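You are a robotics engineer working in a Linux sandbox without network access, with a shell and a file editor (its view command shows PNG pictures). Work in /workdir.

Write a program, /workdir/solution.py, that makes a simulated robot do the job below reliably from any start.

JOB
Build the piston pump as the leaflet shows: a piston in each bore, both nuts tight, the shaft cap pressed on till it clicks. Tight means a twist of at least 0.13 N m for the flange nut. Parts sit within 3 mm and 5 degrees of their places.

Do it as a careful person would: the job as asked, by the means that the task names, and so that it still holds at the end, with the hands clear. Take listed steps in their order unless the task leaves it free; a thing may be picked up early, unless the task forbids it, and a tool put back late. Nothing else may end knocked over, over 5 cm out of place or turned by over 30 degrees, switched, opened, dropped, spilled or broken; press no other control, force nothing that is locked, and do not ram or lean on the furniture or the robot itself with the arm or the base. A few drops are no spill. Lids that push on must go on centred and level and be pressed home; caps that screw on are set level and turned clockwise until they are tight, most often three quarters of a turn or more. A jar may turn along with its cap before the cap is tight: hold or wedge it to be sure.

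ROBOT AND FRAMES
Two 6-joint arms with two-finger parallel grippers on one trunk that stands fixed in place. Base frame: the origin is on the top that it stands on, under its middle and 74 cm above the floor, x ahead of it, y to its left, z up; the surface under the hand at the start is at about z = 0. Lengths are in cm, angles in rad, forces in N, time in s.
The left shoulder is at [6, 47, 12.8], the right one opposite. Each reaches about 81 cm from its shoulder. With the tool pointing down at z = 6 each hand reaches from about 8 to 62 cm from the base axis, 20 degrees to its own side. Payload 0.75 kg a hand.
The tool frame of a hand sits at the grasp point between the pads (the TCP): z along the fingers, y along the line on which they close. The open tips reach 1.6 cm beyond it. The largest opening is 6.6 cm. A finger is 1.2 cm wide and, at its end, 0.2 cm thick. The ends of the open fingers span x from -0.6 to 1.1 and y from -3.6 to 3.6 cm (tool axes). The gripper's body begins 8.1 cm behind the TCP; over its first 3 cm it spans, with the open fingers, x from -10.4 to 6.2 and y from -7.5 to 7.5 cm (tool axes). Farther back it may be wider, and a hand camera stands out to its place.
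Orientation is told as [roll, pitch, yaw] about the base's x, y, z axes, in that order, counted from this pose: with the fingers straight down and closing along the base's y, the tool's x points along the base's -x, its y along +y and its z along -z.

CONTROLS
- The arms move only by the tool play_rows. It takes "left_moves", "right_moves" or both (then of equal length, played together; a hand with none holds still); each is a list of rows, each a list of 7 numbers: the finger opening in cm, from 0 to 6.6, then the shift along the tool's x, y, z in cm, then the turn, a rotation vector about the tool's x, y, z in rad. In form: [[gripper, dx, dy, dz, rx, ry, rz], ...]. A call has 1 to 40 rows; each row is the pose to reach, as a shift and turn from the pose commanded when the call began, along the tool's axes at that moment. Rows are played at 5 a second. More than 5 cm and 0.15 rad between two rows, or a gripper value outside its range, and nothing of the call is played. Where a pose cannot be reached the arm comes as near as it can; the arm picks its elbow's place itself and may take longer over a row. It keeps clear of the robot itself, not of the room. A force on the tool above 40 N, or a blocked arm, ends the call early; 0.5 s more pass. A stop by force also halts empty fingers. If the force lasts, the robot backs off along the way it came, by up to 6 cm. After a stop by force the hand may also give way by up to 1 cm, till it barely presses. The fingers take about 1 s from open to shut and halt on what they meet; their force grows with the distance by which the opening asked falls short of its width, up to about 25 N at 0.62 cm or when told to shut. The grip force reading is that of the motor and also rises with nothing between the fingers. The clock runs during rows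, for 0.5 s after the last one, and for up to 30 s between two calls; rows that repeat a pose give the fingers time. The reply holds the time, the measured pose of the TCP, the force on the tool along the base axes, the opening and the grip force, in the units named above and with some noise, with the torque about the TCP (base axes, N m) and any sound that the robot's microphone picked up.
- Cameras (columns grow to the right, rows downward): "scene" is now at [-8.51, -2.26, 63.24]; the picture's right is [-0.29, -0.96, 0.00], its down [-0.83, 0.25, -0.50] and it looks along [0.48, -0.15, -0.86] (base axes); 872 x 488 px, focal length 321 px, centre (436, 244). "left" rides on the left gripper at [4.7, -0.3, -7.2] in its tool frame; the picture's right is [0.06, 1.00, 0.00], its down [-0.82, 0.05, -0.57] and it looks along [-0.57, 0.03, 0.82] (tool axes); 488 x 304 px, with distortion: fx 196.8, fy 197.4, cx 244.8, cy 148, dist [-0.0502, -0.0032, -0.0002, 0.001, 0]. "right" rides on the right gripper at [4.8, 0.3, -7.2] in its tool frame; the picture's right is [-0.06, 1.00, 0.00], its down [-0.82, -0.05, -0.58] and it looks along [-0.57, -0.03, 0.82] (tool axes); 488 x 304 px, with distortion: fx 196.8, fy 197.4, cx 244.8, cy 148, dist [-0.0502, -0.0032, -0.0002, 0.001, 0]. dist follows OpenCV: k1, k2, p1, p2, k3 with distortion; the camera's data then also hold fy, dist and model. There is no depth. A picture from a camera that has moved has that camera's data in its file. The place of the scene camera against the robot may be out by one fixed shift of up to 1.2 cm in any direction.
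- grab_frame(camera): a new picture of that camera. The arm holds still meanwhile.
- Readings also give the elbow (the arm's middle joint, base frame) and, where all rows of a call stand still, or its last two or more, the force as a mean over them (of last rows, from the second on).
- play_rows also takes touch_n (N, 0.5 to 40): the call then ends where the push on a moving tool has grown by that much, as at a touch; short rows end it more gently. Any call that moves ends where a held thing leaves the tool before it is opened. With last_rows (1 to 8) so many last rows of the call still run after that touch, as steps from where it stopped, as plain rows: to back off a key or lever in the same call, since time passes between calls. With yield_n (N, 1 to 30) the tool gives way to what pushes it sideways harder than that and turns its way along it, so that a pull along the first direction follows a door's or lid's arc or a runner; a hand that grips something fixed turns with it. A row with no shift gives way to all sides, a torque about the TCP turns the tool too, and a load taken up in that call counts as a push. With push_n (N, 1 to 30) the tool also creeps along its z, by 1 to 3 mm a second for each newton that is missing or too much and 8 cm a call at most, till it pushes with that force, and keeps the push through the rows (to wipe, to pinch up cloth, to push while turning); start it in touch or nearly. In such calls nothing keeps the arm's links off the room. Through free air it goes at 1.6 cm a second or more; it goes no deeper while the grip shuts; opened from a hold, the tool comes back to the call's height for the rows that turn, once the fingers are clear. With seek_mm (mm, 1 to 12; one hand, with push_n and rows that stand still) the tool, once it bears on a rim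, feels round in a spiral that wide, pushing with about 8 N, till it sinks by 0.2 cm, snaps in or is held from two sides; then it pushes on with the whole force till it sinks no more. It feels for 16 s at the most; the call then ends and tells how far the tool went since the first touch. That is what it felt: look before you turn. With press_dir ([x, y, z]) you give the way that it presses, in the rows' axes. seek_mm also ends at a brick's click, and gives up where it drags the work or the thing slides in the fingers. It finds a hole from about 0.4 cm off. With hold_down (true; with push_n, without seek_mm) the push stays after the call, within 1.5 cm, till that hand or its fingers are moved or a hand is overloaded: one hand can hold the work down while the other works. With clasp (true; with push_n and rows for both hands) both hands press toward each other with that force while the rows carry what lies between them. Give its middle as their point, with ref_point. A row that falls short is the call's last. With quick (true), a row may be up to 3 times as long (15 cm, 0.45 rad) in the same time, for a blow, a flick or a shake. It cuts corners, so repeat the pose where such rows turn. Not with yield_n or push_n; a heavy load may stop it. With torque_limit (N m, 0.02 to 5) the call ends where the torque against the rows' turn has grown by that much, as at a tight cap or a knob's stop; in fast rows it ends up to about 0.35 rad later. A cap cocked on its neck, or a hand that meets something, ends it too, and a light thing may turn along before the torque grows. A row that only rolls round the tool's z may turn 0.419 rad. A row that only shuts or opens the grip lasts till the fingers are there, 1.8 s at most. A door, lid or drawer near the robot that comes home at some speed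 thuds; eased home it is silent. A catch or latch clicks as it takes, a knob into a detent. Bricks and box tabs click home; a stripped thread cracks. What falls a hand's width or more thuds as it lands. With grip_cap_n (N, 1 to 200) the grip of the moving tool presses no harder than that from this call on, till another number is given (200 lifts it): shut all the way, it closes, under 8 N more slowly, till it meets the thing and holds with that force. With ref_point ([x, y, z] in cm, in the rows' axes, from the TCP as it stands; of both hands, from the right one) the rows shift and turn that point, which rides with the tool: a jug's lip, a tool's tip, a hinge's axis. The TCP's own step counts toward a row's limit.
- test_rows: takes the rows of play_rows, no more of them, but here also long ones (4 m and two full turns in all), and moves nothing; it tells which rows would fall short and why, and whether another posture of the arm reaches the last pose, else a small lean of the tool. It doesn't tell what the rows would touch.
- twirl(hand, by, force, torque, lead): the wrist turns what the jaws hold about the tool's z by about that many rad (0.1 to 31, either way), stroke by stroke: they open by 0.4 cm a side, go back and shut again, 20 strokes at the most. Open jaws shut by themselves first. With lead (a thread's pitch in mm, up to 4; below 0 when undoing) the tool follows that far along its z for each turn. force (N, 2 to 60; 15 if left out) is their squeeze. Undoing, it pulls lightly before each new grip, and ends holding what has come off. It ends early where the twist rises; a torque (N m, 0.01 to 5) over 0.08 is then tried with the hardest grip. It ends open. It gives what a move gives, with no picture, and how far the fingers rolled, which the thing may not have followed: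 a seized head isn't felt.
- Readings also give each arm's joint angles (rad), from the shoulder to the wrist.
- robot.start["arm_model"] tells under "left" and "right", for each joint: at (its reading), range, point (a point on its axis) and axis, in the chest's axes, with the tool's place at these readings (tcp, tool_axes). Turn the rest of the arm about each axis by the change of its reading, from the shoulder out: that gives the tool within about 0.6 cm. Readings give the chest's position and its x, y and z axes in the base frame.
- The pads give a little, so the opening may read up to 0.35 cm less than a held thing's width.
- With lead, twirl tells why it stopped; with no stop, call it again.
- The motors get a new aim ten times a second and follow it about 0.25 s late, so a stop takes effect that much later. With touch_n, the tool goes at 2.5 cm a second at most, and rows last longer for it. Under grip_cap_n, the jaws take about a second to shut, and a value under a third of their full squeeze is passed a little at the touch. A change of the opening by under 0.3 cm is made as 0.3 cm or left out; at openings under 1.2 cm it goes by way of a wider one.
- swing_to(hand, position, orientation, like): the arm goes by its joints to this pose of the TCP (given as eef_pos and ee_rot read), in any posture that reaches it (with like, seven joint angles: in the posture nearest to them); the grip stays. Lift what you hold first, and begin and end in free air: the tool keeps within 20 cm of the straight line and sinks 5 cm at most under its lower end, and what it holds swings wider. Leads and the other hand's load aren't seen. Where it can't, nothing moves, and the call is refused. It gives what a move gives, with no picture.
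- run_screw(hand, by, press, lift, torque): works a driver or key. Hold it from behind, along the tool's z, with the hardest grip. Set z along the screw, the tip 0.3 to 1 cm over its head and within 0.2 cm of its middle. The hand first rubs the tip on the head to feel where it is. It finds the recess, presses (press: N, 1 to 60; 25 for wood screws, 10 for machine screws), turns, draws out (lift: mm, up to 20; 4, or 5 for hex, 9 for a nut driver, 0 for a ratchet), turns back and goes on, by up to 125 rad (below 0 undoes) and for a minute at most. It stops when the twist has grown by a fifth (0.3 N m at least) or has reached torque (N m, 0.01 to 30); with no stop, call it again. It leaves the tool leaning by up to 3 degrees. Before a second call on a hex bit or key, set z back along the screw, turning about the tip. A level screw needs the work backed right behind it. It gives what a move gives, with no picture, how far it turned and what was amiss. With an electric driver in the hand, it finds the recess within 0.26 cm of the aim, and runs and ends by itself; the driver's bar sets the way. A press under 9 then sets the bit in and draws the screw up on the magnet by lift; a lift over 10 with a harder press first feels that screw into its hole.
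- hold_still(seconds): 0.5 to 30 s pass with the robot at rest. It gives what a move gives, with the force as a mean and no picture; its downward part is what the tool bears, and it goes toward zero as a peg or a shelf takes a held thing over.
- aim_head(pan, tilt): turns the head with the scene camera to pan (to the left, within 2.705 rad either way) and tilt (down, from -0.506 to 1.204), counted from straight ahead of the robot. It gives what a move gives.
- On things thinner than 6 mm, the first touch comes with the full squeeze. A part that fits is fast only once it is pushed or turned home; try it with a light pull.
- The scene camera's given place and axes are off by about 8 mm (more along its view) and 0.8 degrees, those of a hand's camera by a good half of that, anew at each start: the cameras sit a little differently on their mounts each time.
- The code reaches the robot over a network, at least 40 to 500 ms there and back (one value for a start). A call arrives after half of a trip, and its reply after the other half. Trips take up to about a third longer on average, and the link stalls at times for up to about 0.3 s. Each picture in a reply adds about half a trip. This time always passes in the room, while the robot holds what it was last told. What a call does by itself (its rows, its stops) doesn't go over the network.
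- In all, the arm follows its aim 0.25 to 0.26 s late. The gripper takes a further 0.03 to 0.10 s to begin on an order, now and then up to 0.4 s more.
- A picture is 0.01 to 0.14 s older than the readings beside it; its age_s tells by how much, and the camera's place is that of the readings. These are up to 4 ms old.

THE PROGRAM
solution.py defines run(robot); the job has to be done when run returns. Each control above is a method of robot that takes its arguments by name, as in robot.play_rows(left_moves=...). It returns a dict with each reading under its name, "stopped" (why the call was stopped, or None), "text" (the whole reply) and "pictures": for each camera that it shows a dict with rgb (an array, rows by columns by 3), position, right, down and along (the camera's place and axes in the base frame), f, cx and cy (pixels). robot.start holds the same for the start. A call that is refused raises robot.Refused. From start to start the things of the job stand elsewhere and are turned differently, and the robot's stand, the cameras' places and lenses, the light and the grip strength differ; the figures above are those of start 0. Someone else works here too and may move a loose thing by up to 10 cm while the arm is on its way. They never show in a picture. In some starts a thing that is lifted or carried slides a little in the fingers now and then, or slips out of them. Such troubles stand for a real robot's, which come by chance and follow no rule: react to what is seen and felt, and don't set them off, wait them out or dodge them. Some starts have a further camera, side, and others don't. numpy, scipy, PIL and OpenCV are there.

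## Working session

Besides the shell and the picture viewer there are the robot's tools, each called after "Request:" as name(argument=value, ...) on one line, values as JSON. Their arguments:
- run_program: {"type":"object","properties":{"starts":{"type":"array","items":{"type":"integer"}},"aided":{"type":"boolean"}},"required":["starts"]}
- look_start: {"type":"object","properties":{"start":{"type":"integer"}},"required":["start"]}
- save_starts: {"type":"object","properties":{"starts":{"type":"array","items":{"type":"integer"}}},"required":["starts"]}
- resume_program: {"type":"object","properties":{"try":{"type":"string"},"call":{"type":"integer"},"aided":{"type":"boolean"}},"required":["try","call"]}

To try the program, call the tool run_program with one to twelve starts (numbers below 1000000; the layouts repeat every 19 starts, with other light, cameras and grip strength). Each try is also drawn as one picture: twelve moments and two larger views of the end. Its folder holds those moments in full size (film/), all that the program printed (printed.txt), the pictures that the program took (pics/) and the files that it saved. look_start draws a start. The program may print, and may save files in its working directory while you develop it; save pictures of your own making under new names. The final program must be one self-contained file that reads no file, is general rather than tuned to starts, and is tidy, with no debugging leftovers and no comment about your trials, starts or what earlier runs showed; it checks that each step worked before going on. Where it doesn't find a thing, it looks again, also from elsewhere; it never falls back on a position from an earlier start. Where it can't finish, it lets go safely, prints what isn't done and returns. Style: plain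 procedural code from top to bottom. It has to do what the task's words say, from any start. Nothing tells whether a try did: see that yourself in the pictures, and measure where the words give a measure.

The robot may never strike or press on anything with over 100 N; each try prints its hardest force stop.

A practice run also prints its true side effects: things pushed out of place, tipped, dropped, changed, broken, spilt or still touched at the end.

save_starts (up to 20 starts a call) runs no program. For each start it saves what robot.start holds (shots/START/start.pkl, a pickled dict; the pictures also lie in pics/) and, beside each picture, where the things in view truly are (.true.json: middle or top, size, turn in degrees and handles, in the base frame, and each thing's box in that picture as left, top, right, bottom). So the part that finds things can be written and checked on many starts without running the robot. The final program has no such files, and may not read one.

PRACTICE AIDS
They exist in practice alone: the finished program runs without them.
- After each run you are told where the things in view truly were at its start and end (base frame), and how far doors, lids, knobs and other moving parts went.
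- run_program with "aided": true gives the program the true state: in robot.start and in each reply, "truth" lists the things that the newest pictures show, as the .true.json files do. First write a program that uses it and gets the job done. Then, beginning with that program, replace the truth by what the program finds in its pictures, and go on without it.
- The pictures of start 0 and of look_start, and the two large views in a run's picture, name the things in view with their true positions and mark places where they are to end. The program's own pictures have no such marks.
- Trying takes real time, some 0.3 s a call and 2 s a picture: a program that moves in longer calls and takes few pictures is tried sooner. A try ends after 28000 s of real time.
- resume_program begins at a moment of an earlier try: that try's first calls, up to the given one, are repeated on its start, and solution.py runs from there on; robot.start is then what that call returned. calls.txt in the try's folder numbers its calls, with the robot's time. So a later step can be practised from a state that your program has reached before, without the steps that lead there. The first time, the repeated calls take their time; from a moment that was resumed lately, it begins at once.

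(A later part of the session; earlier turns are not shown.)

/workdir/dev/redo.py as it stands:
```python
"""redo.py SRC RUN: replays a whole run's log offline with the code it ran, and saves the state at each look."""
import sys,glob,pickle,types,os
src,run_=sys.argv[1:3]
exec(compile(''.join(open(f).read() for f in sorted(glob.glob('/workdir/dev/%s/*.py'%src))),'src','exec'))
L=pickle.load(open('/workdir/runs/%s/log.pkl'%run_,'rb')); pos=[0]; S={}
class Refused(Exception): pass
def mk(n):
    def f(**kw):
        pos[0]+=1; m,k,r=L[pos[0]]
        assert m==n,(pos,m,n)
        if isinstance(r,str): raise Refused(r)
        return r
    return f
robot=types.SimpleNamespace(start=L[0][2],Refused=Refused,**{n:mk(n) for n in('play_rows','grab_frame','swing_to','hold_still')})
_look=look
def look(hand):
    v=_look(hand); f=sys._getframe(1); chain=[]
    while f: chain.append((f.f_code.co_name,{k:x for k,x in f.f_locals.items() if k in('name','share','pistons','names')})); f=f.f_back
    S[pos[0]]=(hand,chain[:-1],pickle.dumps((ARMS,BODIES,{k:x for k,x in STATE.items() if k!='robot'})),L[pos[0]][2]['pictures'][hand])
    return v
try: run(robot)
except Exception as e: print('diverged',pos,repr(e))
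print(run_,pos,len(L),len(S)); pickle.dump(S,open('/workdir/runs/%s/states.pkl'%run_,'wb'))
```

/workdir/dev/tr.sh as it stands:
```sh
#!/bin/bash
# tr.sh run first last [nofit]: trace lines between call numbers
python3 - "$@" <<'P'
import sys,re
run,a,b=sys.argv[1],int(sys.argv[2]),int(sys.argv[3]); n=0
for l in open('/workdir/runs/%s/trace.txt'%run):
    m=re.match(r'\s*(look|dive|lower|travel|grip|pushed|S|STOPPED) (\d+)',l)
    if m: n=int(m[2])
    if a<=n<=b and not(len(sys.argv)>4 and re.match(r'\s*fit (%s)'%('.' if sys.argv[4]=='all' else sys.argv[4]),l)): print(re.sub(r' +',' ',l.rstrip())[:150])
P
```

```bash
cd /workdir/dev; (for s in 104 105 101; do echo 072_start$s; done | OMP_NUM_THREADS=1 xargs -P2 -n1 python3 redo.py src_v13 > /tmp/redo.log 2>&1 &); ./tr.sh 072_start104 372 428 'base|barrel|left|right|ev' | cut -c1-110 | grep -v "^ look"; echo; ./tr.sh 072_start105 322 345 'base|left|right|ev' | cut -c1-110
```

```text
 lower 372 [29.34 -6.08 13.34] lag [1.3 1.4 3.8] [0.9, 2.4, 5.9]
 lower 373 [29.37 -6.13 12.61] lag [1.6 1.5 3.5] [1.0, 2.6, 5.7]
 lower 374 [29.38 -6.1 12.18] lag [2.3 1.9 3.9] [1.1, 3.2, 7.4]
 lower 375 [29.39 -6.08 12.16] lag [3.2 2.2 6. ] [2.9, 6.9, 16.0]
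 lower 376 [29.4 -6.09 12.16] lag [3.2 2.1 8.3] [2.1, 5.7, 17.6]
 lower 377 [29.41 -6.09 12.15] lag [ 3.3 2. 10.4] [0.4, 6.0, 19.7]
 pushed 377 left 0.03 [1.4 0.3 0.3]
 slide 378 [29.37 -6.11 16.97]
 fit LOSE piston 7
 fit retainer 0.59/0.22 [-0. -0.02 -0. -0. -0.01 0.05]
 fit piston 7 0.72/0.59 [ 0.04 0.09 -0.01 0.01 -0. 0.02]
 onseat piston 7 True [ 0.01 0.07 -0.01 0.01 -0. -0. ]
 pressed 0.03130548271957956
== checkpoint s8 call 379 t 684.6 cpu 50
STEP 9 piston in bore 3
TAKE piston 3 right tilt 0.45 [23.21 12.86 1.23]
 travel 380 right [23.26 13.02 14.13] miss [0.01 0.11 0.1 ] t 689.6
 fit piston rack 0.72/0.77 [-0.05 -0.07 -0.04 -0. 0. -0.01]
 fit piston rack 0.74/0.77 [-0.04 -0.07 -0.03 -0. 0. -0.01]
 fit piston 3 0.75/0.73 [-0.02 0.02 -0.03 0. 0. 0. ]
 fit piston 3 0.74/0.73 [-0.02 0.02 -0.03 0. 0. 0. ]
 dive 382 [-0.8 -1.6 0.9] rot [-6. 4. 5.] n 3 trim [ 3. -2. 1. -13. -5. 9.]
 fit piston rack 0.62/0.74 [ 0.01 -0.07 0.07 -0. -0. -0. ]
 fit piston rack 0.64/0.74 [ 0.01 -0.07 0.07 -0. -0. -0.01]
 fit piston 3 0.54/0.76 [-0.02 0.01 -0.03 -0. -0. -0. ]
 fit piston 3 0.55/0.76 [-0.04 0.02 -0.05 -0. 0. -0. ]
 dive 384 [ 0.3 -0.4 0.6] rot [-2. 1. 1.] n 4 trim [ 3. -1. 1. -12. -4. 9.]
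 grip 385 0 -> width 1.22 force 33.3
 slide 386 [23.16 12.91 9.68]
 fit piston 3 0.54/0.89 [-0.21 0.22 -0.02 0.04 0.04 0. ]
 fit piston 3 0.54/0.89 [-0.22 0.23 -0.03 0.04 0.04 0. ]
 fit piston 3 0.53/0.89 [-0.22 0.23 -0.03 0.04 0.04 0. ]
 hold True [-2.14 -0.01 -4.64 -0.48 0.19 -2.35]
PUT piston 3 barrel [-0.47 2.05 1.1 -0. -0. -2.24]
 travel 388 right [27.07 -3.18 18.08] miss [-0.07 -0.14 0.42] t 702.4
 fit retainer 0.48/0.29 [-0.07 -0.01 0.03 -0.01 -0. -0.01]
 fit piston 3 0.57/0.86 [-0. 0.04 -0.03 0. -0. 0. ]
 fit piston 3 0.59/0.86 [-0.01 0.05 -0.05 0. -0. 0. ]
 fit piston 3 0.60/0.86 [-0.01 0.06 -0.06 0. -0. 0.01]
 hold True [-2.13 -0.04 -4.68 -0.47 0.18 -2.35]
 dive 390 [1.5 1. 1. ] rot [-8. 0. 1.] n 3 trim [ 6. -4. 1. -12. -2. 10.]
 fit retainer 0.47/0.31 [-0.03 -0. -0.01 -0.01 0. -0.01]
 fit piston 3 0.59/0.86 [ 0.01 -0. 0.01 0. -0. 0. ]
 fit piston 3 0.60/0.86 [ 0.01 -0.01 0.02 0. -0. 0. ]
 fit piston 3 0.59/0.86 [ 0.03 -0.02 0.04 0. -0. 0. ]
 hold True [-2.13 -0.04 -4.66 -0.47 0.18 -2.35]
 dive 392 [0.8 0.6 1.1] rot [-8. 1. 2.] n 4 trim [ 6. -3. 0. -12. -0. 9.]
 dive 393 [1.3 0.6 0.5] rot [-6. -0. -1.] n 5 trim [ 6. -3. 0. -13. 2. 9.]
 dive 394 [-0.1 0.1 0.3] rot [-1. -0. 1.] n 6 trim [ 6. -2. -0. -13. 2. 8.]
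 dive 395 [ 1.9 -0.9 4.4] rot [-10. 4. -0.] n 6 trim [ 6. -2. -0. -13. 2. 8.]
 lower 396 [27.32 -3.04 14.89] lag [ 2.9 -1.8 7.6] [2.5, 2.4, 10.0]
 lower 397 [27.39 -2.93 14.74] lag [ 4.3 -2. 10. ] [3.0, 3.5, 12.9]
 lower 398 [27.33 -3.07 14.49] lag [ 5.9 -3.6 9.1] [3.9, 7.0, 14.8]
 lower 399 [27.19 -3.08 14.47] lag [ 6.2 -2.3 11.5] [4.7, 6.8, 15.8]
 pushed 399 left 1.87 [ 3.4 -1.4 18.7]
 fit piston 3 0.37/0.65 [ 0.18 -0.09 0. -0.02 -0.03 0. ]
 fit piston 3 0.56/0.65 [ 0.21 -0.11 0.48 -0.02 -0.05 0. ]
 fit piston 3 0.60/0.65 [ 0.25 -0.14 0.48 -0.03 -0.05 0.02]
 hold True [-2.15 -0.1 -4.13 -0.54 0.19 -2.34]
 slide 401 [26.98 -3.13 15.31]
 fit retainer 0.55/0.30 [-0. 0.03 -0. -0.01 -0. -0.06]
 fit piston 3 0.58/0.85 [ 0.05 -0.04 0.02 -0.01 -0.01 0. ]
 fit piston 3 0.57/0.85 [ 0.05 -0.04 0.02 -0.01 -0.01 0. ]
 fit piston 3 0.58/0.85 [ 0.2 -0.16 0.1 -0.01 -0.03 0.01]
 hold True [-2.2 -0.1 -4.08 -0.55 0.19 -2.33]
 dive 403 [0.6 0.9 0.2] rot [-3. -3. -1.] n 7 trim [ 6. -3. 0. -14. 3. 8.]
 dive 404 [0.6 0.3 0.3] rot [-2. 0. -3.] n 8 trim [ 6. -2. 0. -14. 3. 9.]
 dive 405 [ 1. -0.6 4.3] rot [-3. 10. -2.] n 8 trim [ 6. -2. 0. -14. 3. 9.]
 lower 406 [27.3 -3.13 14.44] lag [ 2.1 -1.5 8. ] [0.3, 2.3, 14.8]
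 lower 407 [27.35 -2.98 14.4 ] lag [ 3.9 -1.3 12.1] [2.2, 3.9, 17.3]
 pushed 407 left 2.28 [ 4.8 -1.6 22.8]
 fit piston 3 0.48/0.70 [ 0.29 -0.1 0.05 -0.03 -0.07 0.01]
 fit piston 3 0.50/0.70 [ 0.33 -0.13 0.17 -0.01 -0.05 0.01]
 fit piston 3 0.58/0.70 [ 0.4 -0.17 0.23 -0.01 -0.06 0.04]
 hold True [-2.43 -0.22 -3.91 -0.64 0.2 -2.3 ]
 slide 409 [27.26 -3.06 15.26]
 fit retainer 0.56/0.27 [ 0.01 0.01 -0.01 -0. -0. -0. ]
 fit piston 3 0.53/0.84 [-0. -0. -0. -0. -0. 0.]
 fit piston 3 0.51/0.84 [ 0.02 -0.02 0.04 0. 0. -0. ]
 fit piston 3 0.52/0.84 [ 0.04 -0.03 0.07 0.01 0.01 0. ]
 hold True [-2.43 -0.22 -3.92 -0.65 0.2 -2.3 ]
 dive 411 [-0.3 0.8 -0.3] rot [ 1. -3. 2.] n 9 trim [ 5. -3. 0. -14. 3. 8.]
 dive 412 [-0.3 0.8 0.2] rot [0. 1. 2.] n 10 trim [ 4. -3. 0. -13. 2. 6.]
 dive 413 [ 1.3 -1.8 4.3] rot [-2. 9. -2.] n 10 trim [ 4. -3. 0. -13. 2. 6.]
 lower 414 [27.51 -2.97 14.38] lag [ 2.8 -3.2 7.6] [1.9, 1.9, 11.3]
 lower 415 [27.69 -2.95 14.32] lag [ 3.8 -4.8 12.1] [4.5, 0.5, 15.0]
 lower 416 [27.74 -2.88 14.28] lag [ 4.8 -5. 13.2] [5.5, 2.9, 16.8]
 pushed 416 left 2.18 [ 5.7 -5.5 21.8]
 fit piston 3 0.38/0.68 [-0.02 0.1 -0. 0.02 0. 0. ]
 fit piston 3 0.39/0.68 [ 0.49 -0.52 0.17 -0.13 -0.12 0. ]
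 fit piston 3 0.69/0.68 [ 0.57 -0.61 0.2 -0.15 -0.14 -0. ]
 hold True [-3.05 -0.16 -3.33 -0.88 0.3 -2.25]
 slide 418 [27.61 -3.04 15.08]
 fit retainer 0.62/0.22 [-0.03 0.01 -0.01 0. -0. -0.07]
 fit piston 3 0.51/0.86 [ 0.05 -0.15 0.04 -0.02 0. -0. ]
 fit piston 3 0.51/0.86 [ 0.06 -0.15 0.04 -0.02 0. -0. ]
 fit piston 3 0.52/0.86 [ 0.06 -0.16 0.05 -0.02 0. -0.01]
 hold True [-3.13 -0.09 -3.21 -0.89 0.33 -2.26]
!! MISHAP piston 3 ['carry', 'put', 'insert'] [26.57 -3.26 10.79]
== checkpoint mishap419 call 419 t 748.6 cpu 55
 travel 420 right [44. -6. 8.56] miss [ 0.15 -0.13 0.39] t 756.5
 lower 421 [43.89 -6.05 7.02] lag [-1.2 0.5 -4.6] [1.1, 1.1, 2.3]
 lower 422 [43.86 -5.91 5.93] lag [-1.2 2.1 -4. ] [1.8, 1.9, 1.8]
 lower 423 [44.05 -6.11 4.73] lag [-1.7 0.3 -5. ] [0.0, 0.3, 1.6]
 lower 424 [44.09 -5.99 4.4 ] lag [-0.9 0.2 -1.6] [0.7, -2.3, 4.7]
 pushed 424 left -0.16 [ 0.5 -0.5 -1.6]
 fit LOSE piston 3
 grip 425 2.26 -> width 2.24 force 0.0
 slide 426 [43.84 -6.07 7.56]
 LOOK AT [44.04 -6.14 0. ] 24 0
 travel 427 right [ 35.86 -14.92 24. ] miss [-0.09 0.12 0.45] t 768.8
 fit plate rack 0.81/0.88 [ 0.06 0. -0.12 0. -0. 0. ]
 fit housing 0.81/0.67 [ 0.02 0.02 -0.05 0. -0. -0. ]
 fit LOSE piston 3
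 LOOK AT [53.04 -6.14 0. ] 24 0

 dive 322 [ 0.2 -1.4 1.4] rot [-1. -1. 1.] n 5 trim [-0. 1. 3. 0. -4. -3.]
 dive 323 [ 0. -1.3 -0.4] rot [1. 0. 1.] n 6 trim [ 1. 1. 3. 0. -3. -2.]
 grip 324 0 -> width 1.19 force 32.8
 slide 325 [17.64 14.23 9.91]
 look 326 left
 fit piston 7 0.48/0.85 [-0.06 0.16 -0.04 0.03 0.02 0. ]
 fit piston 7 0.49/0.85 [-0.05 0.16 -0.07 0.03 0.02 0. ]
 fit piston 7 0.50/0.85 [-0.06 0.17 -0.07 0.03 0.02 0. ]
 hold True [-0.28 0.16 -4.8 0.03 0.02 -0.75]
PUT piston 7 barrel [ 1.31 -1.64 1.1 -0. -0. -3.14]
 travel 327 left [29.6 3.4 17.79] miss [ 0.16 -0.06 -0. ] t 578.8
 look 328 left
 fit retainer 0.75/0.40 [-0.01 0.02 0.01 -0. -0. -0. ]
 fit barrel 0.43/0.12 [-0.12 -0.03 -0. 0. -0. 0.01]
 fit piston 7 0.49/0.81 [ 0.03 0.01 -0.01 0.01 -0.01 0. ]
 fit piston 7 0.49/0.81 [ 0.03 0.01 -0.02 0.01 -0.01 0. ]
 fit piston 7 0.50/0.81 [ 0.04 0.02 -0.01 0.01 -0.01 -0.01]
 hold True [-0.25 0.15 -4.81 0.03 0.01 -0.75]
 dive 329 [-0. -0.4 0.7] rot [-1. -0. -2.] n 3 trim [-2. 3. -1. 2. 3. -1.]
 look 330 left
 fit retainer 0.64/0.36 [-0. 0.02 0.01 -0. 0. -0. ]
 fit barrel 0.54/0.12 [ 0.02 0.01 -0.01 -0. 0. 0. ]
 fit piston 7 0.49/0.81 [ 0. 0. -0.01 -0. 0. -0. ]
 fit piston 7 0.49/0.81 [ 0. 0. -0.01 -0. 0. -0. ]
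 fit piston 7 0.49/0.81 [-0. 0. -0.04 -0. 0.01 -0. ]
 hold True [-0.25 0.15 -4.82 0.03 0.01 -0.75]
 dive 331 [ 0.3 -0.8 -0.8] rot [-3. 0. 3.] n 4 trim [-1. 2. 1. 1. 2. -1.]
 dive 332 [ 0.2 -0.5 -1. ] rot [-1. 3. 3.] n 5 trim [-1. 2. 0. 0. 3. -1.]
 dive 333 [-0. -0.5 4.5] rot [10. 7. 1.] n 5 trim [-1. 2. 0. 0. 3. -1.]
 lower 334 [29.56 3.27 14.61] lag [ 1. -1.2 7.6] [-2.1, 1.8, 9.0]
 lower 335 [29.58 3.14 14.56] lag [ 2.3 -1.6 10.9] [-1.3, -2.7, 12.5]
 lower 336 [29.56 3.11 14.49] lag [ 2.6 -2. 10.8] [2.0, -7.7, 17.2]
 lower 337 [29.43 3.02 14.36] lag [ 2.7 -3.5 10.2] [0.5, -6.6, 17.5]
 lower 338 [29.38 3.07 14.29] lag [ 4.3 -5.9 10.7] [1.2, -9.3, 17.1]
 lower 339 [29.42 3.25 14.3 ] lag [ 2.9 -4.7 11.6] [1.1, -8.2, 16.4]
 pushed 339 left 2.00 [ 1.7 -2.7 20. ]
 look 340 left
 fit piston 7 0.14/0.60 [ 0.23 0.28 0.1 0.05 -0.04 0. ]
 fit piston 7 0.24/0.60 [ 0.19 0.27 1.07 0.04 -0.03 0. ]
 fit piston 7 0.22/0.60 [ 1.14 0.99 0.11 0.22 -0.21 -0.09]
 hold False [-0.25 0.15 -4.82 0.03 0.01 -0.75]
 slide 341 [29.39 3.34 15.99]
 look 342 left
 fit retainer 0.71/0.37 [-0.05 -0.02 0.02 -0. 0. 0.02]
 fit barrel 0.42/0.12 [-0.07 -0.03 -0. -0. -0. -0. ]
 fit piston 7 0.24/0.78 [-0.03 -0.06 0.14 -0.05 0.05 -0. ]
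 fit piston 7 0.33/0.78 [-0.8 -0.57 0.6 -0.13 0.17 -0.01]
 fit piston 7 0.42/0.78 [-0.8 -0.57 0.6 -0.13 0.17 -0.01]
 hold False [-0.25 0.15 -4.82 0.03 0.01 -0.75]
!! MISHAP piston 7 ['carry', 'put', 'insert'] [29.54 3.47 11.24]
== checkpoint mishap342 call 342 t 601.0 cpu 39
 travel 343 left [38. 6. 8.91] miss [-0.09 -0.16 0.02] t 607.9
 lower 344 [37.9 6.12 7.98] lag [-1.6 -0. -2.1] [-2.9, 4.9, -0.5]
 lower 345 [38.06 5.84 7.38] lag [ 0.7 -0.5 1. ] [-6.4, 8.0, -1.8]
```

```bash
cd /workdir/dev && cat /tmp/redo.log | tail -20; ls; wc -l src/*.py; ps aux | grep redo | head
```

```text
V0.pkl
V1.pkl
V2.pkl
V3.pkl
crop.py
d1.py
d10.py
d2.py
d3.py
d4.py
d5.py
d6.py
d7.py
d8.py
d9.py
dl.py
e1.py
e10.py
e11.py
e12.py
e13.py
e14.py
e15.py
e16.py
e17.py
e18.py
e19.py
e2.py
e20.py
e21.py
e22.py
e23.py
e24.py
e25.py
e26.py
e27.py
e28.py
e29.py
e3.py
e30.py
e31.py
e32.py
e33.py
e34.py
e35.py
e36.py
e37.py
ed.py
f1.py
f2.py
g1.py
g2.py
g20.py
g21.py
g22.py
g3.py
g4.py
g5.py
g6.py
g7.py
g8.py
g9.py
h1.py
h2.py
harness.py
holds.py
ins.py
k1.py
k2.py
k3.py
k4.py
k5.py
kin.py
lib.py
mc.py
mk.sh
mont.py
o1.py
o2.py
o3.py
o4.py
o5.py
o6.py
o7.py
off.py
p.json
p1.py
p10.py
p11.py
p12.py
p13.py
p14.py
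p15.py
p16.py
p17.py
p18.py
p19.py
p2.py
p20.py
p21.py
p22.py
p23.py
p3.py
p4.py
p5.py
p6.py
p7.py
p8.py
p9.py
pd.py
pw.py
q1.py
q2.py
q3.py
q4.py
q5.py
q6.py
r1.py
r10.py
r11.py
r2.py
r3.py
r4.py
r5.py
r6.py
r7.py
r8.py
r9.py
redo.py
redo_r.py
replay.py
res.py
rot.py
s1.py
s2.py
s3.py
s4.py
src
src_v1
src_v10
src_v11
src_v12
src_v13
src_v2
src_v3
src_v4
src_v5
src_v6
src_v7
src_v8
src_v9
stat2.py
stat3.py
t1.py
t10.py
t11.py
t2.py
t20.py
t3.py
t4.py
t5.py
t6.py
tr.sh
und.py
v1.py
v2.py
v3.py
v4.py
v5.py
x1.py
x2.py
x3.py
x4.py
xlib.py
   244 src/a_geometry.py
   311 src/b_arm.py
   247 src/c_vision.py
   231 src/d_find.py
   309 src/e_plan.py
   320 src/f_search.py
   373 src/g_work.py
   173 src/h_special.py
    53 src/i_main.py
  2261 total
agent    20963  0.0  0.0   3528  2412 ?        S    23:00   0:00 xargs -P2 -n1 python3 redo.py src_v13
agent    20995  0.0  0.0   4320  2648 ?        S    23:01   0:00 grep redo
```

```bash
cd /workdir/dev && cat src/a_geometry.py src/b_arm.py
```

```text
"""Assembles the piston pump with two arms and their hand cameras.

Every thing has an edge model. Fitting these models to the pictures feeds one Kalman filter, which holds the poses
of the things together with the errors of the arms and cameras. Lengths are in cm, angles in rad.
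"""
from collections import namedtuple

import cv2
import numpy as np
from scipy.spatial.transform import Rotation

HANDS = ('left', 'right')
ARMS = {}
BODIES = {}
STATE = {}
TURN = 2 * np.pi
inv = np.linalg.inv
norm = np.linalg.norm


class Mishap(Exception):
    """The part that it names is not where it should be, and has to be found again."""


class Stuck(Exception):
    """The job cannot go on."""


# ---------------------------------------------------------------- poses

def frame(position=(0, 0, 0), rotation=(0, 0, 0)):
    pose = np.eye(4)
    pose[:3, :3] = cv2.Rodrigues(np.array(rotation, float))[0]
    pose[:3, 3] = position
    return pose


def upright(x=0.0, y=0.0, z=0.0, yaw=0.0):
    return frame((x, y, z), (0, 0, yaw))


def raised(pose, height):
    return upright(z=height) @ pose


def twist(pose):
    return np.r_[pose[:3, 3], Rotation.from_matrix(pose[:3, :3]).as_rotvec()]


def adjoint(pose):
    turn = pose[:3, :3]
    return np.block([[turn, np.cross(pose[:3, 3], turn.T).T], [np.zeros((3, 3)), turn]])


def moved(pose, points):
    return points @ pose[:3, :3].T + pose[:3, 3]


def carried(pose, edges):
    return np.c_[moved(pose, edges[:, :3]), edges[:, 3:] @ pose[:3, :3].T]


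def yaw_of(pose):
    return np.arctan2(pose[1, 0], pose[0, 0])


def lean_of(pose):
    return np.arccos(np.clip(pose[2, 2], -1, 1))


def levelled(pose):
    return upright(*pose[:3, 3], yaw_of(pose))


def wrapped(angle, period=TURN):
    return (angle + period / 2) % period - period / 2


def grid(xs, ys, zs):
    return np.stack(np.meshgrid(xs, ys, zs), -1).reshape(-1, 3)


def polar(radius, angle):
    return radius * np.cos(angle), radius * np.sin(angle)


# ---------------------------------------------------------------- shapes
# A shape is a list of pieces: ('edge', points with tangents), ('wall', an upright cylinder whose outline depends
# on the view) and ('solid', the faces of a convex volume, which hides edges and is kept clear of).

FACES = 22


def ring(radius, z, x=0.0, y=0.0, start=0.0, end=TURN):
    count = int(np.clip(max(radius, 1.3) * (end - start) / 0.3, 6, 44))
    angle = start + (end - start) * (np.arange(count) + 0.5) / count
    cos, sin = np.cos(angle), np.sin(angle)
    return [('edge', np.c_[x + radius * cos, y + radius * sin, z + 0 * cos, -sin, cos, 0 * cos])]


def line(first, last, spacing=0.6):
    first, span = np.array(first, float), np.subtract(last, first)
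    count = int(np.clip(norm(span) / spacing, 3, 28))
    share = (np.arange(count)[:, None] + 0.5) / count
    return [('edge', np.c_[first + share * span, np.tile(span / norm(span), (count, 1))])]


def outline(corners, z):
    return [piece for k in range(len(corners)) for piece in line((*corners[k - 1], z), (*corners[k], z))]


def solid(faces):
    faces = np.array(faces, float)
    return [('solid', np.resize(faces / norm(faces[:, :3], axis=1, keepdims=True), (FACES, 4)))]


def prism(angles, reaches, bottom, top, x=0.0, y=0.0):
    cos, sin = np.cos(angles), np.sin(angles)
    return solid([*np.c_[cos, sin, 0 * cos, reaches + x * cos + y * sin], (0, 0, 1, top), (0, 0, -1, -bottom)])


def cuboid(length, width, bottom, top, x=0.0, y=0.0):
    return prism(np.arange(4) * TURN / 4, np.array([length, width, length, width]) / 2, bottom, top, x, y)


def block(length, width, bottom, top, x=0.0, y=0.0):
    corners = [(x + a * length / 2, y + b * width / 2) for a, b in ((-1, -1), (1, -1), (1, 1), (-1, 1))]
    return outline(corners, top) + cuboid(length, width, bottom, top, x, y)


def rod(radius, bottom, top, x=0.0, y=0.0):
    return [('wall', (x, y, radius, bottom, top))] + prism(np.arange(20) * TURN / 20, radius * 0.99, bottom, top, x, y)


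def disc(radius, bottom, top, x=0.0, y=0.0):
    return rod(radius, bottom, top, x, y) + ring(radius, top, x, y) + ring(radius, bottom, x, y)


def washer(inner, outer, height):
    """A disc that can be seen through: its solid is made of eight wedges."""
    flanks = np.array([np.pi, -0.26, 0, 0.26, TURN * 5 / 16, -TURN * 5 / 16])
    wedges = [prism(k * TURN / 8 + flanks, np.array([-inner, *[0.99 * outer] * 3, 0, 0]), 0, height) for k in range(8)]
    return sum(wedges, [piece for piece in disc(outer, 0, height) if piece[0] != 'solid']) + ring(inner, height)


def seven_holes(radius, z):
    return [piece for k in range(7) for piece in ring(radius, z, *polar(BORE_CIRCLE, k * TURN / 7))]


def kidney(first, last, z):
    return (ring(BORE_CIRCLE - 0.265, z, start=first, end=last) + ring(BORE_CIRCLE + 0.265, z, start=first, end=last)
            + ring(0.265, z, *polar(BORE_CIRCLE, first), first - np.pi, first)
            + ring(0.265, z, *polar(BORE_CIRCLE, last), last, last + np.pi))


def flange(bottom, top):
    bend = np.arccos((4.0 - 1.6) / STUD)
    pieces = []
    for z in (bottom, top):
        for side, base in ((1, 0.0), (-1, np.pi)):
            pieces += ring(1.6, z, side * STUD, 0, base - bend, base + bend)
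            pieces += ring(4.0, z, 0, 0, base + bend, base + np.pi - bend)
            for flank in (base + bend, base - bend):
                x, y = polar(1.6, flank)
                pieces += line((*polar(4.0, flank), z), (side * STUD + x, y, z))
    half = np.array([-bend, -0.8, -0.4, 0, 0.4, 0.8, bend, 1.45, 1.69])
    angles = np.r_[half, half + np.pi]
    return pieces + prism(angles, np.maximum(4.0, STUD * np.abs(np.cos(angles)) + 1.6) - 0.03, bottom, top)


def fingers(opening):
    pieces = []
    for side in (1, -1):
        y = opening / 2
        pieces += line((0.915, side * (y + 0.299), 1.4), (1.505, side * (y + 1.616), -1.6), 0.22)
        pieces += line((0.0, side * (y - 0.009), 1.628), (0.75, side * (y + 0.007), 1.66), 0.15)
        pieces += line((-0.195, side * (y + 0.019), 1.4), (-2.318, side * (y + 0.605), -4.4), 0.22)
        pieces += solid([(0, 0, 1, 1.6), (0, 0, -1, 7.0), (1, 0, 0.197, 1.17), (-1, 0, 0.366, 0.69),
                         (0, -side, -0.101, -y - 0.18), (0, side, 0.439, y + 0.89)])
        pieces += cuboid(2.6, 2.5, -7.0, -2.6, 1.3, side * (y + 1.7))
    return pieces


STUD = 6.8
BORE_CIRCLE = 2.1
PISTON_SOCKETS = [(-6, -2), (-2, -2), (2, -2), (6, -2), (-4, 2), (0, 2), (4, 2)]
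HEXAGON = [polar(0.98, (k + 0.5) * TURN / 6) for k in range(6)]
SHAPES = {
    'base': block(22, 12, 0, 1.2) + flange(1.2, 4.0) + rod(0.79, 4.0, 5.5) + ring(0.66, 5.6)
    + [piece for x in (-1, 1) for piece in rod(0.49, 4.0, 6.9, x * STUD) + ring(0.41, 7.0, x * STUD)
       + cuboid(1.5, 2.0, 1.2, 2.8, x * 2.1, -4.2) + ring(0.75, 1.3, x * 10, 5) + ring(0.75, 1.3, x * 10, -5)],
    'plate rack': block(25, 8, 0, 1.2) + [piece for x in (-8.5, 0, 8.5) for piece in rod(1.3, 1.2, 2.4, x)[1:]],
    'piston rack': block(17, 8.4, 0, 1.2) + [piece for at in PISTON_SOCKETS for piece in block(2.4, 2.4, 1.2, 3, *at)],
    'shaft rack': block(16, 9, 0, 1.2) + block(3.2, 3.2, 1.2, 4, 5.5, 2.2),
    'valve plate': disc(2.88, 0, 0.6) + ring(0.91, 0.6) + kidney(0.35, np.pi - 0.35, 0.6) + kidney(0.35 - np.pi, -0.35, 0.6),
    'barrel': disc(2.88, 0, 3.97) + rod(1.0, 4, 5) + ring(1.0, 5) + ring(0.87, 5) + seven_holes(0.6, 3.97),
    'collar': disc(1.49, 0, 0.9) + rod(1.25, 0.9, 1.4) + ring(1.25, 1.4) + ring(1.09, 1.4),
    'retainer': washer(1.325, 2.88, 0.4) + seven_holes(0.61, 0.4),
    'piston': disc(0.79, 4.27, 4.7) + rod(0.52, 3.5, 4.27) + ring(0.48, 3.45) + disc(0.545, 0.03, 3.04),
    'shaft': rod(0.79, 0.1, 10.7) + ring(0.72, 10.78) + ring(0.75, 0.05),
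    'thrust plate': disc(2.88, 0, 0.6) + ring(0.91, 0.6),
    'bearing': disc(1.74, 0, 1.1) + ring(0.87, 1.1) + ring(1.12, 1.1) + ring(1.43, 1.1),
    'housing': flange(0, 1.2) + disc(3.58, 1.2, 7.8) + disc(2.39, 7.8, 9.8) + ring(0.95, 9.8)
    + ring(0.54, 1.2, STUD) + ring(0.54, 1.2, -STUD),
    'nut': rod(1.09, 0, 0.2) + ring(1.09, 0.2) + ring(0.5, 1.4) + prism(np.arange(6) * TURN / 6, 0.84, 0, 1.4)
    + outline(HEXAGON, 1.4) + [piece for corner in HEXAGON for piece in line((*corner, 0.3), (*corner, 1.3))],
    'cap': disc(1.09, 0, 1.9),
    'leaflet': [piece for x in (-21, 21) for piece in line((x, 0, 0), (x, 15.3, 26.4), 1.5)]
    + line((-21, 0, 0.1), (21, 0, 0.1), 1.5) + line((-21, 15.3, 26.4), (21, 15.3, 26.4), 1.5)
    + solid([(1, 0, 0, 21), (-1, 0, 0, 21), (0, 0, -1, 0), (0, 0, 1, 26.5), (0, -26.4, 15.3, 0), (0, 26.5, 3.7, 511)]),
}
# The flanks of lying steel mirror the table, so that it looks slimmer than it is.
SLIM = {'piston': rod(0.33, 0.03, 3.1) + ring(0.33, 0.03) + rod(0.5, 3.5, 4.27) + rod(0.76, 4.27, 4.7) + ring(0.76, 4.7),
        'shaft': disc(0.47, 0.1, 10.7)}
RACKS = {
    'plate rack': {'valve plate': (-8.5, 0, 2.4), 'retainer': (0, 0, 2.4), 'thrust plate': (8.5, 0, 2.4)},
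    'piston rack': {f'piston {k + 1}': (*at, 1.2) for k, at in enumerate(PISTON_SOCKETS)},
    'shaft rack': {'collar': (-5.5, 2.2, 1.2), 'bearing': (0, 2.0, 1.2), 'shaft': (5.5, 2.2, 1.2),
                   'nut 1': (-5.5, -2.6, 1.2), 'nut 2': (-0.5, -2.6, 1.2), 'cap': (4.5, -2.8, 1.2)},
}
# A part's width between the pads, the height at which they pinch it, how far the fingertips reach past that, the
# opening to come with, its own height, and how many turned poses of it look the same.
Part = namedtuple('Part', 'width pinch depth opening height symmetry')
ROUND = 42
PARTS = {'valve plate': Part(5.76, 0.35, 0.25, 6.6, 0.6, 2), 'barrel': Part(5.76, 3.1, 0.9, 6.6, 5.0, 7),
         'collar': Part(2.98, 0.6, 0.35, 4.0, 1.4, ROUND), 'retainer': Part(5.76, 0.2, 0.4, 6.6, 0.4, 7),
         'piston': Part(1.38, 4.48, 1.25, 3.0, 4.7, ROUND), 'shaft': Part(1.58, 7.4, 1.1, 2.8, 10.8, ROUND),
         'thrust plate': Part(5.76, 0.3, 0.4, 6.6, 0.6, ROUND), 'bearing': Part(3.48, 0.65, 0.4, 4.5, 1.1, ROUND),
         'housing': Part(4.78, 9.0, 0.8, 6.2, 9.8, 2), 'nut': Part(1.68, 0.9, 0.5, 2.8, 1.4, 6),
         'cap': Part(2.18, 1.3, 0.7, 3.2, 1.9, ROUND)}


def kind_of(name):
    return name.rstrip(' 1234567')


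def part_of(name):
    return PARTS[kind_of(name)]


def pieces_of(shape, kind):
    return [data for sort, data in shape if sort == kind]


# ---------------------------------------------------------------- arm geometry

LOWEST = np.array([-2.95, -1.70, 0.10, -2.95, 0.15, -2.92])
HIGHEST = np.array([2.95, 1.17, 3.00, 2.95, 2.15, 2.92])
POINTING_DOWN = np.diag([-1.0, 1.0, -1.0, 1.0])


def about_y(angle):
    cos, sin = np.cos(angle), np.sin(angle)
    return np.array([[cos, 0, sin], [0, 1, 0], [-sin, 0, cos]])


def about_z(angle):
    cos, sin = np.cos(angle), np.sin(angle)
    return np.array([[cos, -sin, 0], [sin, cos, 0], [0, 0, 1]])


def links(hand, q):
    """The tool's pose at these joint angles, with a point on each joint's axis and the axes."""
    upper = about_z(q[0]) @ about_y(q[1])
    fore = upper @ about_y(q[2]) @ about_z(q[3])
    tool = np.eye(4)
    tool[:3, :3] = fore @ about_y(q[4]) @ about_z(q[5])
    shoulder = ARMS[hand]['shoulder']
    elbow = shoulder + upper @ (6, 0, 30)
    wrist = elbow + 30 * fore[:, 2]
    tool[:3, 3] = wrist + 20 * tool[:3, 2]
    return (tool, np.array([shoulder, shoulder, elbow, wrist, wrist, wrist]),
            np.array([(0, 0, 1), upper[:, 1], upper[:, 1], fore[:, 2], fore[:, 1], tool[:3, 2]]))


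def joints_for(hand, tool):
    wrist = tool[:3, 3] - 20 * tool[:3, 2] - ARMS[hand]['shoulder']
    upper, crank = np.hypot(6, 30), np.arctan2(6, 30)
    bend = np.arccos(np.clip((wrist @ wrist - upper ** 2 - 900) / (60 * upper), -1, 1))
    waist = np.arctan2(wrist[1], wrist[0])
    rise = np.arctan2(np.hypot(*wrist[:2]), wrist[2]) - np.arctan2(30 * np.sin(bend), upper + 30 * np.cos(bend))
    rest = (about_z(waist) @ about_y(rise + bend)).T @ tool[:3, :3]
    return np.array([waist, rise - crank, bend + crank, np.arctan2(rest[1, 2], rest[0, 2]),
                     np.arccos(np.clip(rest[2, 2], -1, 1)), np.arctan2(rest[2, 1], -rest[2, 0])])


def in_range(q, margin=0.0):
    return bool(np.all(q > LOWEST + margin) and np.all(q < HIGHEST - margin) and q[2] > 0.45 + margin)


def error_terms(q):
    """How the eight error parameters (six offsets, and the sag of shoulder and elbow) show in the joints."""
    terms = np.eye(6, 8)
    terms[2, 7] = np.sin(q[1] + q[2]) - 0.8
    terms[1, 6] = np.sin(q[1] + 0.2) + 0.6 * terms[2, 7] - 0.4
    return terms


def true_tool(hand, q):
    """Where the tool truly is when the motors read q."""
    arm = ARMS[hand]
    tool = links(hand, q + error_terms(q) @ arm['errors'][:8])[0]
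    return frame(arm['errors'][8:11]) @ tool @ frame(arm['errors'][11:14], arm['errors'][14:])


def motor_angles(hand, tool):
    """What the motors must read for the tool to be truly at this pose."""
    errors = ARMS[hand]['errors']
    q = joints_for(hand, frame(-errors[8:11]) @ tool @ inv(frame(errors[11:14], errors[14:])))
    return q - error_terms(q) @ errors[:8]


def tool_pose(position, heading, tilt=0.0):
    """The tool at a position, its camera looking along the heading, its fingers tilted that way from straight down."""
    return upright(*position, heading) @ frame(rotation=(0, -tilt, 0)) @ POINTING_DOWN


def bearing_from(hand, point):
    shoulder = ARMS[hand]['shoulder']
    return np.arctan2(point[1] - shoulder[1], point[0] - shoulder[0])


def range_from(hand, point):
    return norm(point[:2] - ARMS[hand]['shoulder'][:2])


# ---------------------------------------------------------------- the filter

SLOT = 6
DRIFT = np.array([0.06, 0.06, 0.06, 0.003, 0.003, 0.003])
ARM_DOUBT = np.r_[0.015, 0.015, 0.015, 0.03, 0.03, 0.03, 0.008, 0.008, 0.6, 0.6, 0.6, DRIFT]
MOUNT_DOUBT = (0.3, 0.3, 0.55, 0.006, 0.006, 0.006)
MOUNTS = {'left': frame((4.76, -0.28, -7.15), (-0.4898, -0.4619, 1.4594)),
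          'right': frame((4.76, 0.29, -7.15), (-0.4686, -0.4981, 1.5740))}


def new_slot(size):
    used = len(STATE['cov'])
    STATE['cov'] = np.pad(STATE['cov'], (0, size))
    return slice(used, used + size)


def forget(slot, doubt):
    STATE['cov'][slot, :] = 0
    STATE['cov'][:, slot] = 0
    STATE['cov'][slot, slot] = np.diag(np.square(doubt))


def about(pose, doubt):
    """A doubt that is given in a frame which is placed relative to a body."""
    return adjoint(pose) * doubt


def loosen(name, doubt):
    slot, spread = BODIES[name]['slot'], np.diag(doubt) if np.ndim(doubt) == 1 else doubt
    STATE['cov'][slot, slot] += spread @ spread.T


def place_body(name, parent, pose, doubt):
    """Enters a body, or enters it anew, at a pose relative to its parent: another body, a hand or the room (None)."""
    slot = BODIES[name]['slot'] if name in BODIES else STATE['spare'].pop() if STATE['spare'] else new_slot(SLOT)
    BODIES[name] = {'parent': parent, 'pose': pose, 'slot': slot}
    forget(slot, doubt)


def pose_of(name):
    if name is None:
        return np.eye(4)
    if name in ARMS:
        return true_tool(name, ARMS[name]['q'])
    return pose_of(BODIES[name]['parent']) @ BODIES[name]['pose']


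def sensitivity(name):
    """How a body's pose in the room changes with the filter's state."""
    if name is None:
        return np.zeros((6, len(STATE['cov'])))
    if name in BODIES:
        result = sensitivity(BODIES[name]['parent'])
        result[:, BODIES[name]['slot']] += adjoint(pose_of(name))
        return result
    arm = ARMS[name]
    terms = error_terms(arm['q'])
    _, points, axes = links(name, arm['q'] + terms @ arm['errors'][:8])
    result = sensitivity(None)
    result[:, arm['slot']] = np.c_[np.c_[np.cross(points, axes), axes].T @ terms, np.eye(6, 3), adjoint(pose_of(name))]
    return result


def relative(name, other):
    """A body's pose as seen from another, how that changes with the state, and its covariance."""
    pose = pose_of(name)
    change = adjoint(inv(pose)) @ (sensitivity(name) - sensitivity(other))
    return inv(pose_of(other)) @ pose, change, change @ STATE['cov'] @ change.T + 1e-9 * np.eye(6)


def take_in(name, other, pose, cov):
    """Updates the filter with a better pose and covariance of one body relative to another."""
    _, change, prior = relative(name, other)
    gain = STATE['cov'] @ change.T @ inv(prior)
    for _ in range(3):
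        step = gain @ twist(inv(pose_of(name)) @ pose_of(other) @ pose)
        for arm in ARMS.values():
            arm['errors'] = arm['errors'] + step[arm['slot']]
        for body in BODIES.values():
            body['pose'] = body['pose'] @ frame(step[body['slot']][:3], step[body['slot']][3:])
    result = STATE['cov'] - gain @ (prior - cov) @ gain.T
    STATE['cov'] = (result + result.T) / 2


def let_drift(hand, keep):
    """The part of an arm's error that its model does not explain fades and is renewed as the arm moves."""
    arm = ARMS[hand]
    slot = slice(arm['slot'].stop - SLOT, arm['slot'].stop)
    arm['errors'][-SLOT:] *= keep
    STATE['cov'][slot, :] *= keep
    STATE['cov'][:, slot] *= keep
    STATE['cov'][slot, slot] += np.diag((1 - keep ** 2) * DRIFT ** 2)


def read_tool(reply, hand):
    turn = Rotation.from_euler('xyz', reply[hand + '_ee_rot']).as_rotvec()
    return frame(reply[hand + '_eef_pos'], turn) @ POINTING_DOWN


def note(reply):
    for hand, arm in ARMS.items():
        q = joints_for(hand, read_tool(reply, hand))
        let_drift(hand, np.exp(-0.002 - norm(q - arm['q']) / 0.5))
        arm['q'], arm['width'] = q, reply[hand + '_width']
    sounds = reply['text'].partition('heard:')[2]
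    STATE['clicks'] += 'click' in sounds or 'snap' in sounds
    return reply


def begin(robot):
    start = robot.start
    BODIES.clear()
    STATE.update(robot=robot, cov=np.zeros((0, 0)), spare=[], clicks=0, busy=None, last_seen={}, leads=[], aimed=None,
                 shunned=[], stock={'barrel', 'housing', *(part for parts in RACKS.values() for part in parts)})
    for hand in HANDS:
        arm = ARMS[hand] = {'shoulder': np.round(np.add(start['chest position'], start['arm_model'][hand]['point'][1]), 1),
                            'errors': np.zeros(len(ARM_DOUBT)), 'slot': new_slot(len(ARM_DOUBT)), 'trims': {},
                            'width': start[hand + '_width'], 'opening': OPEN, 'held': None, 'in step': False}
        tool = read_tool(start, hand)
        arm['q'] = arm['command'] = joints_for(hand, tool)
        arm['camera shift'] = start['pictures'][hand]['position'] - (tool @ MOUNTS[hand])[:3, 3]
        forget(arm['slot'], ARM_DOUBT)
        place_body(hand + ' camera', hand, MOUNTS[hand], MOUNT_DOUBT)
        place_body(hand + ' fingers', hand, np.eye(4), np.full(6, 1e-4))


# ---------------------------------------------------------------- moving

OPEN = 6.6
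# How far a command has to lead its joint to lower or to raise the angle, and how that grows with the arm's reach.
LEAD = np.array([[-4, -32, -14, -4, -5, -4], [4, -2, 1, 4, 6, 4]]) / 1000
LEAD_PER_CM = np.array([[0, -0.85, 0, 0, 0, 0], [0, -0.4, 0, 0, 0, 0]]) / 1000
ROWS_PER_CALL = 28


def rows_through(hand, commands, openings):
    """Pairs of opening and joint command, with steps that are too long for a row split up."""
    steps, last = [], ARMS[hand]['command']
    for opening, q in zip(openings, commands):
        change = twist(inv(links(hand, last)[0]) @ links(hand, q)[0])
        longest_turn = 0.4 if np.array_equal(q[:5], last[:5]) else 0.135
        count = 1 + int(max(norm(change[:3]) / 4.5, norm(change[3:]) / longest_turn))
        steps += [(opening, between) for between in np.linspace(last, q, count + 1)[1:]]
        last = q
    return steps


def has_let_slip(hand):
    arm = ARMS[hand]
    return arm['held'] and arm['width'] < part_of(arm['held']).width - 0.7


def send(hand, commands, openings=(), **options):
    """Plays joint commands as rows. The first rows may have openings of their own; the others have the arm's."""
    arm = ARMS[hand]
    steps = rows_through(hand, commands, [*openings] + [arm['opening']] * len(commands))
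    while True:
        batch, steps = steps[:ROWS_PER_CALL], steps[ROWS_PER_CALL:]
        back = inv(links(hand, arm['command'])[0])
        rows = [[float(opening), *twist(back @ links(hand, q)[0]).tolist()] for opening, q in batch]
        reply = note(STATE['robot'].play_rows(**{hand + '_moves': rows}, **options))
        arm['command'] = arm['q'] if reply['stopped'] else batch[-1][1]
        arm['in step'] &= not reply['stopped'] and 'out of reach' not in reply['text']
        if has_let_slip(hand):
            raise Mishap(arm['held'])
        if reply['stopped'] or not steps:
            return reply


def leads(hand, q):
    """The leads that lower, hold and raise each joint's angle in this posture."""
    lower, higher = LEAD + LEAD_PER_CM * (range_from(hand, links(hand, q)[1][3]) - 35)
    return np.array([lower, (lower + higher) / 2, higher])


def follow(hand, path, trim=0.0, **options):
    """Runs through joint angles, with each command leading its joint by what friction takes in that direction."""
    rest, way, commands = ARMS[hand]['q'], np.ones(6, int), []
    for q in path:
        going = np.abs(q - rest) > 0.0008
        way, rest = np.where(going, 2 * (q > rest), way), np.where(going, q, rest)
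        commands.append(q + leads(hand, q)[way, np.arange(6)] + trim)
    return send(hand, commands, **options)


def timed(hand, path, speed):
    """Resamples a dense joint path into rows of at most that many cm, easing in and out."""
    tools = [links(hand, q)[0] for q in path]
    steps = np.array([twist(inv(a) @ b) for a, b in zip(tools, tools[1:])])
    lengths = np.maximum(norm(steps[:, :3], axis=1) / speed, norm(steps[:, 3:], axis=1) / 0.095)
    along = np.r_[0, np.cumsum(lengths + 1e-9)]
    count = int(np.ceil(along[-1] + min(1.4, along[-1] * 0.7)))
    pace = np.minimum(1, 0.45 * np.minimum(np.arange(count) + 1, np.arange(count, 0, -1)))
    marks = np.cumsum(pace) / pace.sum() * along[-1]
    return np.array([np.interp(marks, along, column) for column in np.transpose(path)]).T


def straight(hand, first, last):
    """Joint angles along a straight line between two true poses of the tool."""
    change = twist(inv(first) @ last)
    count = 2 + int(max(norm(change[:3]), norm(change[3:]) * 15))
    return [motor_angles(hand, first @ frame(change[:3] * k, change[3:] * k)) for k in np.linspace(0, 1, count)]


def slide(hand, tool, speed=2.0):
    return follow(hand, timed(hand, straight(hand, pose_of(hand), tool), speed))


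def set_grip(hand, opening):
    ARMS[hand]['opening'] = opening
    return send(hand, [ARMS[hand]['command']] * 2)


def get_in_step(hand):
    """Rows count from the commanded pose, which is known only roughly after a stop. A swing sets it exactly."""
    arm = ARMS[hand]
    if arm['in step']:
        return
    q = np.clip(arm['q'], LOWEST, HIGHEST) - (0, 0.02, 0, 0, 0, 0)
    goal = links(hand, q)[0] @ POINTING_DOWN
    try:
        reply = note(STATE['robot'].swing_to(
            hand=hand, position=goal[:3, 3].tolist(), like=np.insert(q, 2, 0).tolist(),
            orientation=Rotation.from_matrix(goal[:3, :3]).as_euler('xyz').tolist()))
    except STATE['robot'].Refused:
        return
    arm['command'], arm['in step'] = arm['q'] if reply['stopped'] else q, not reply['stopped']
```

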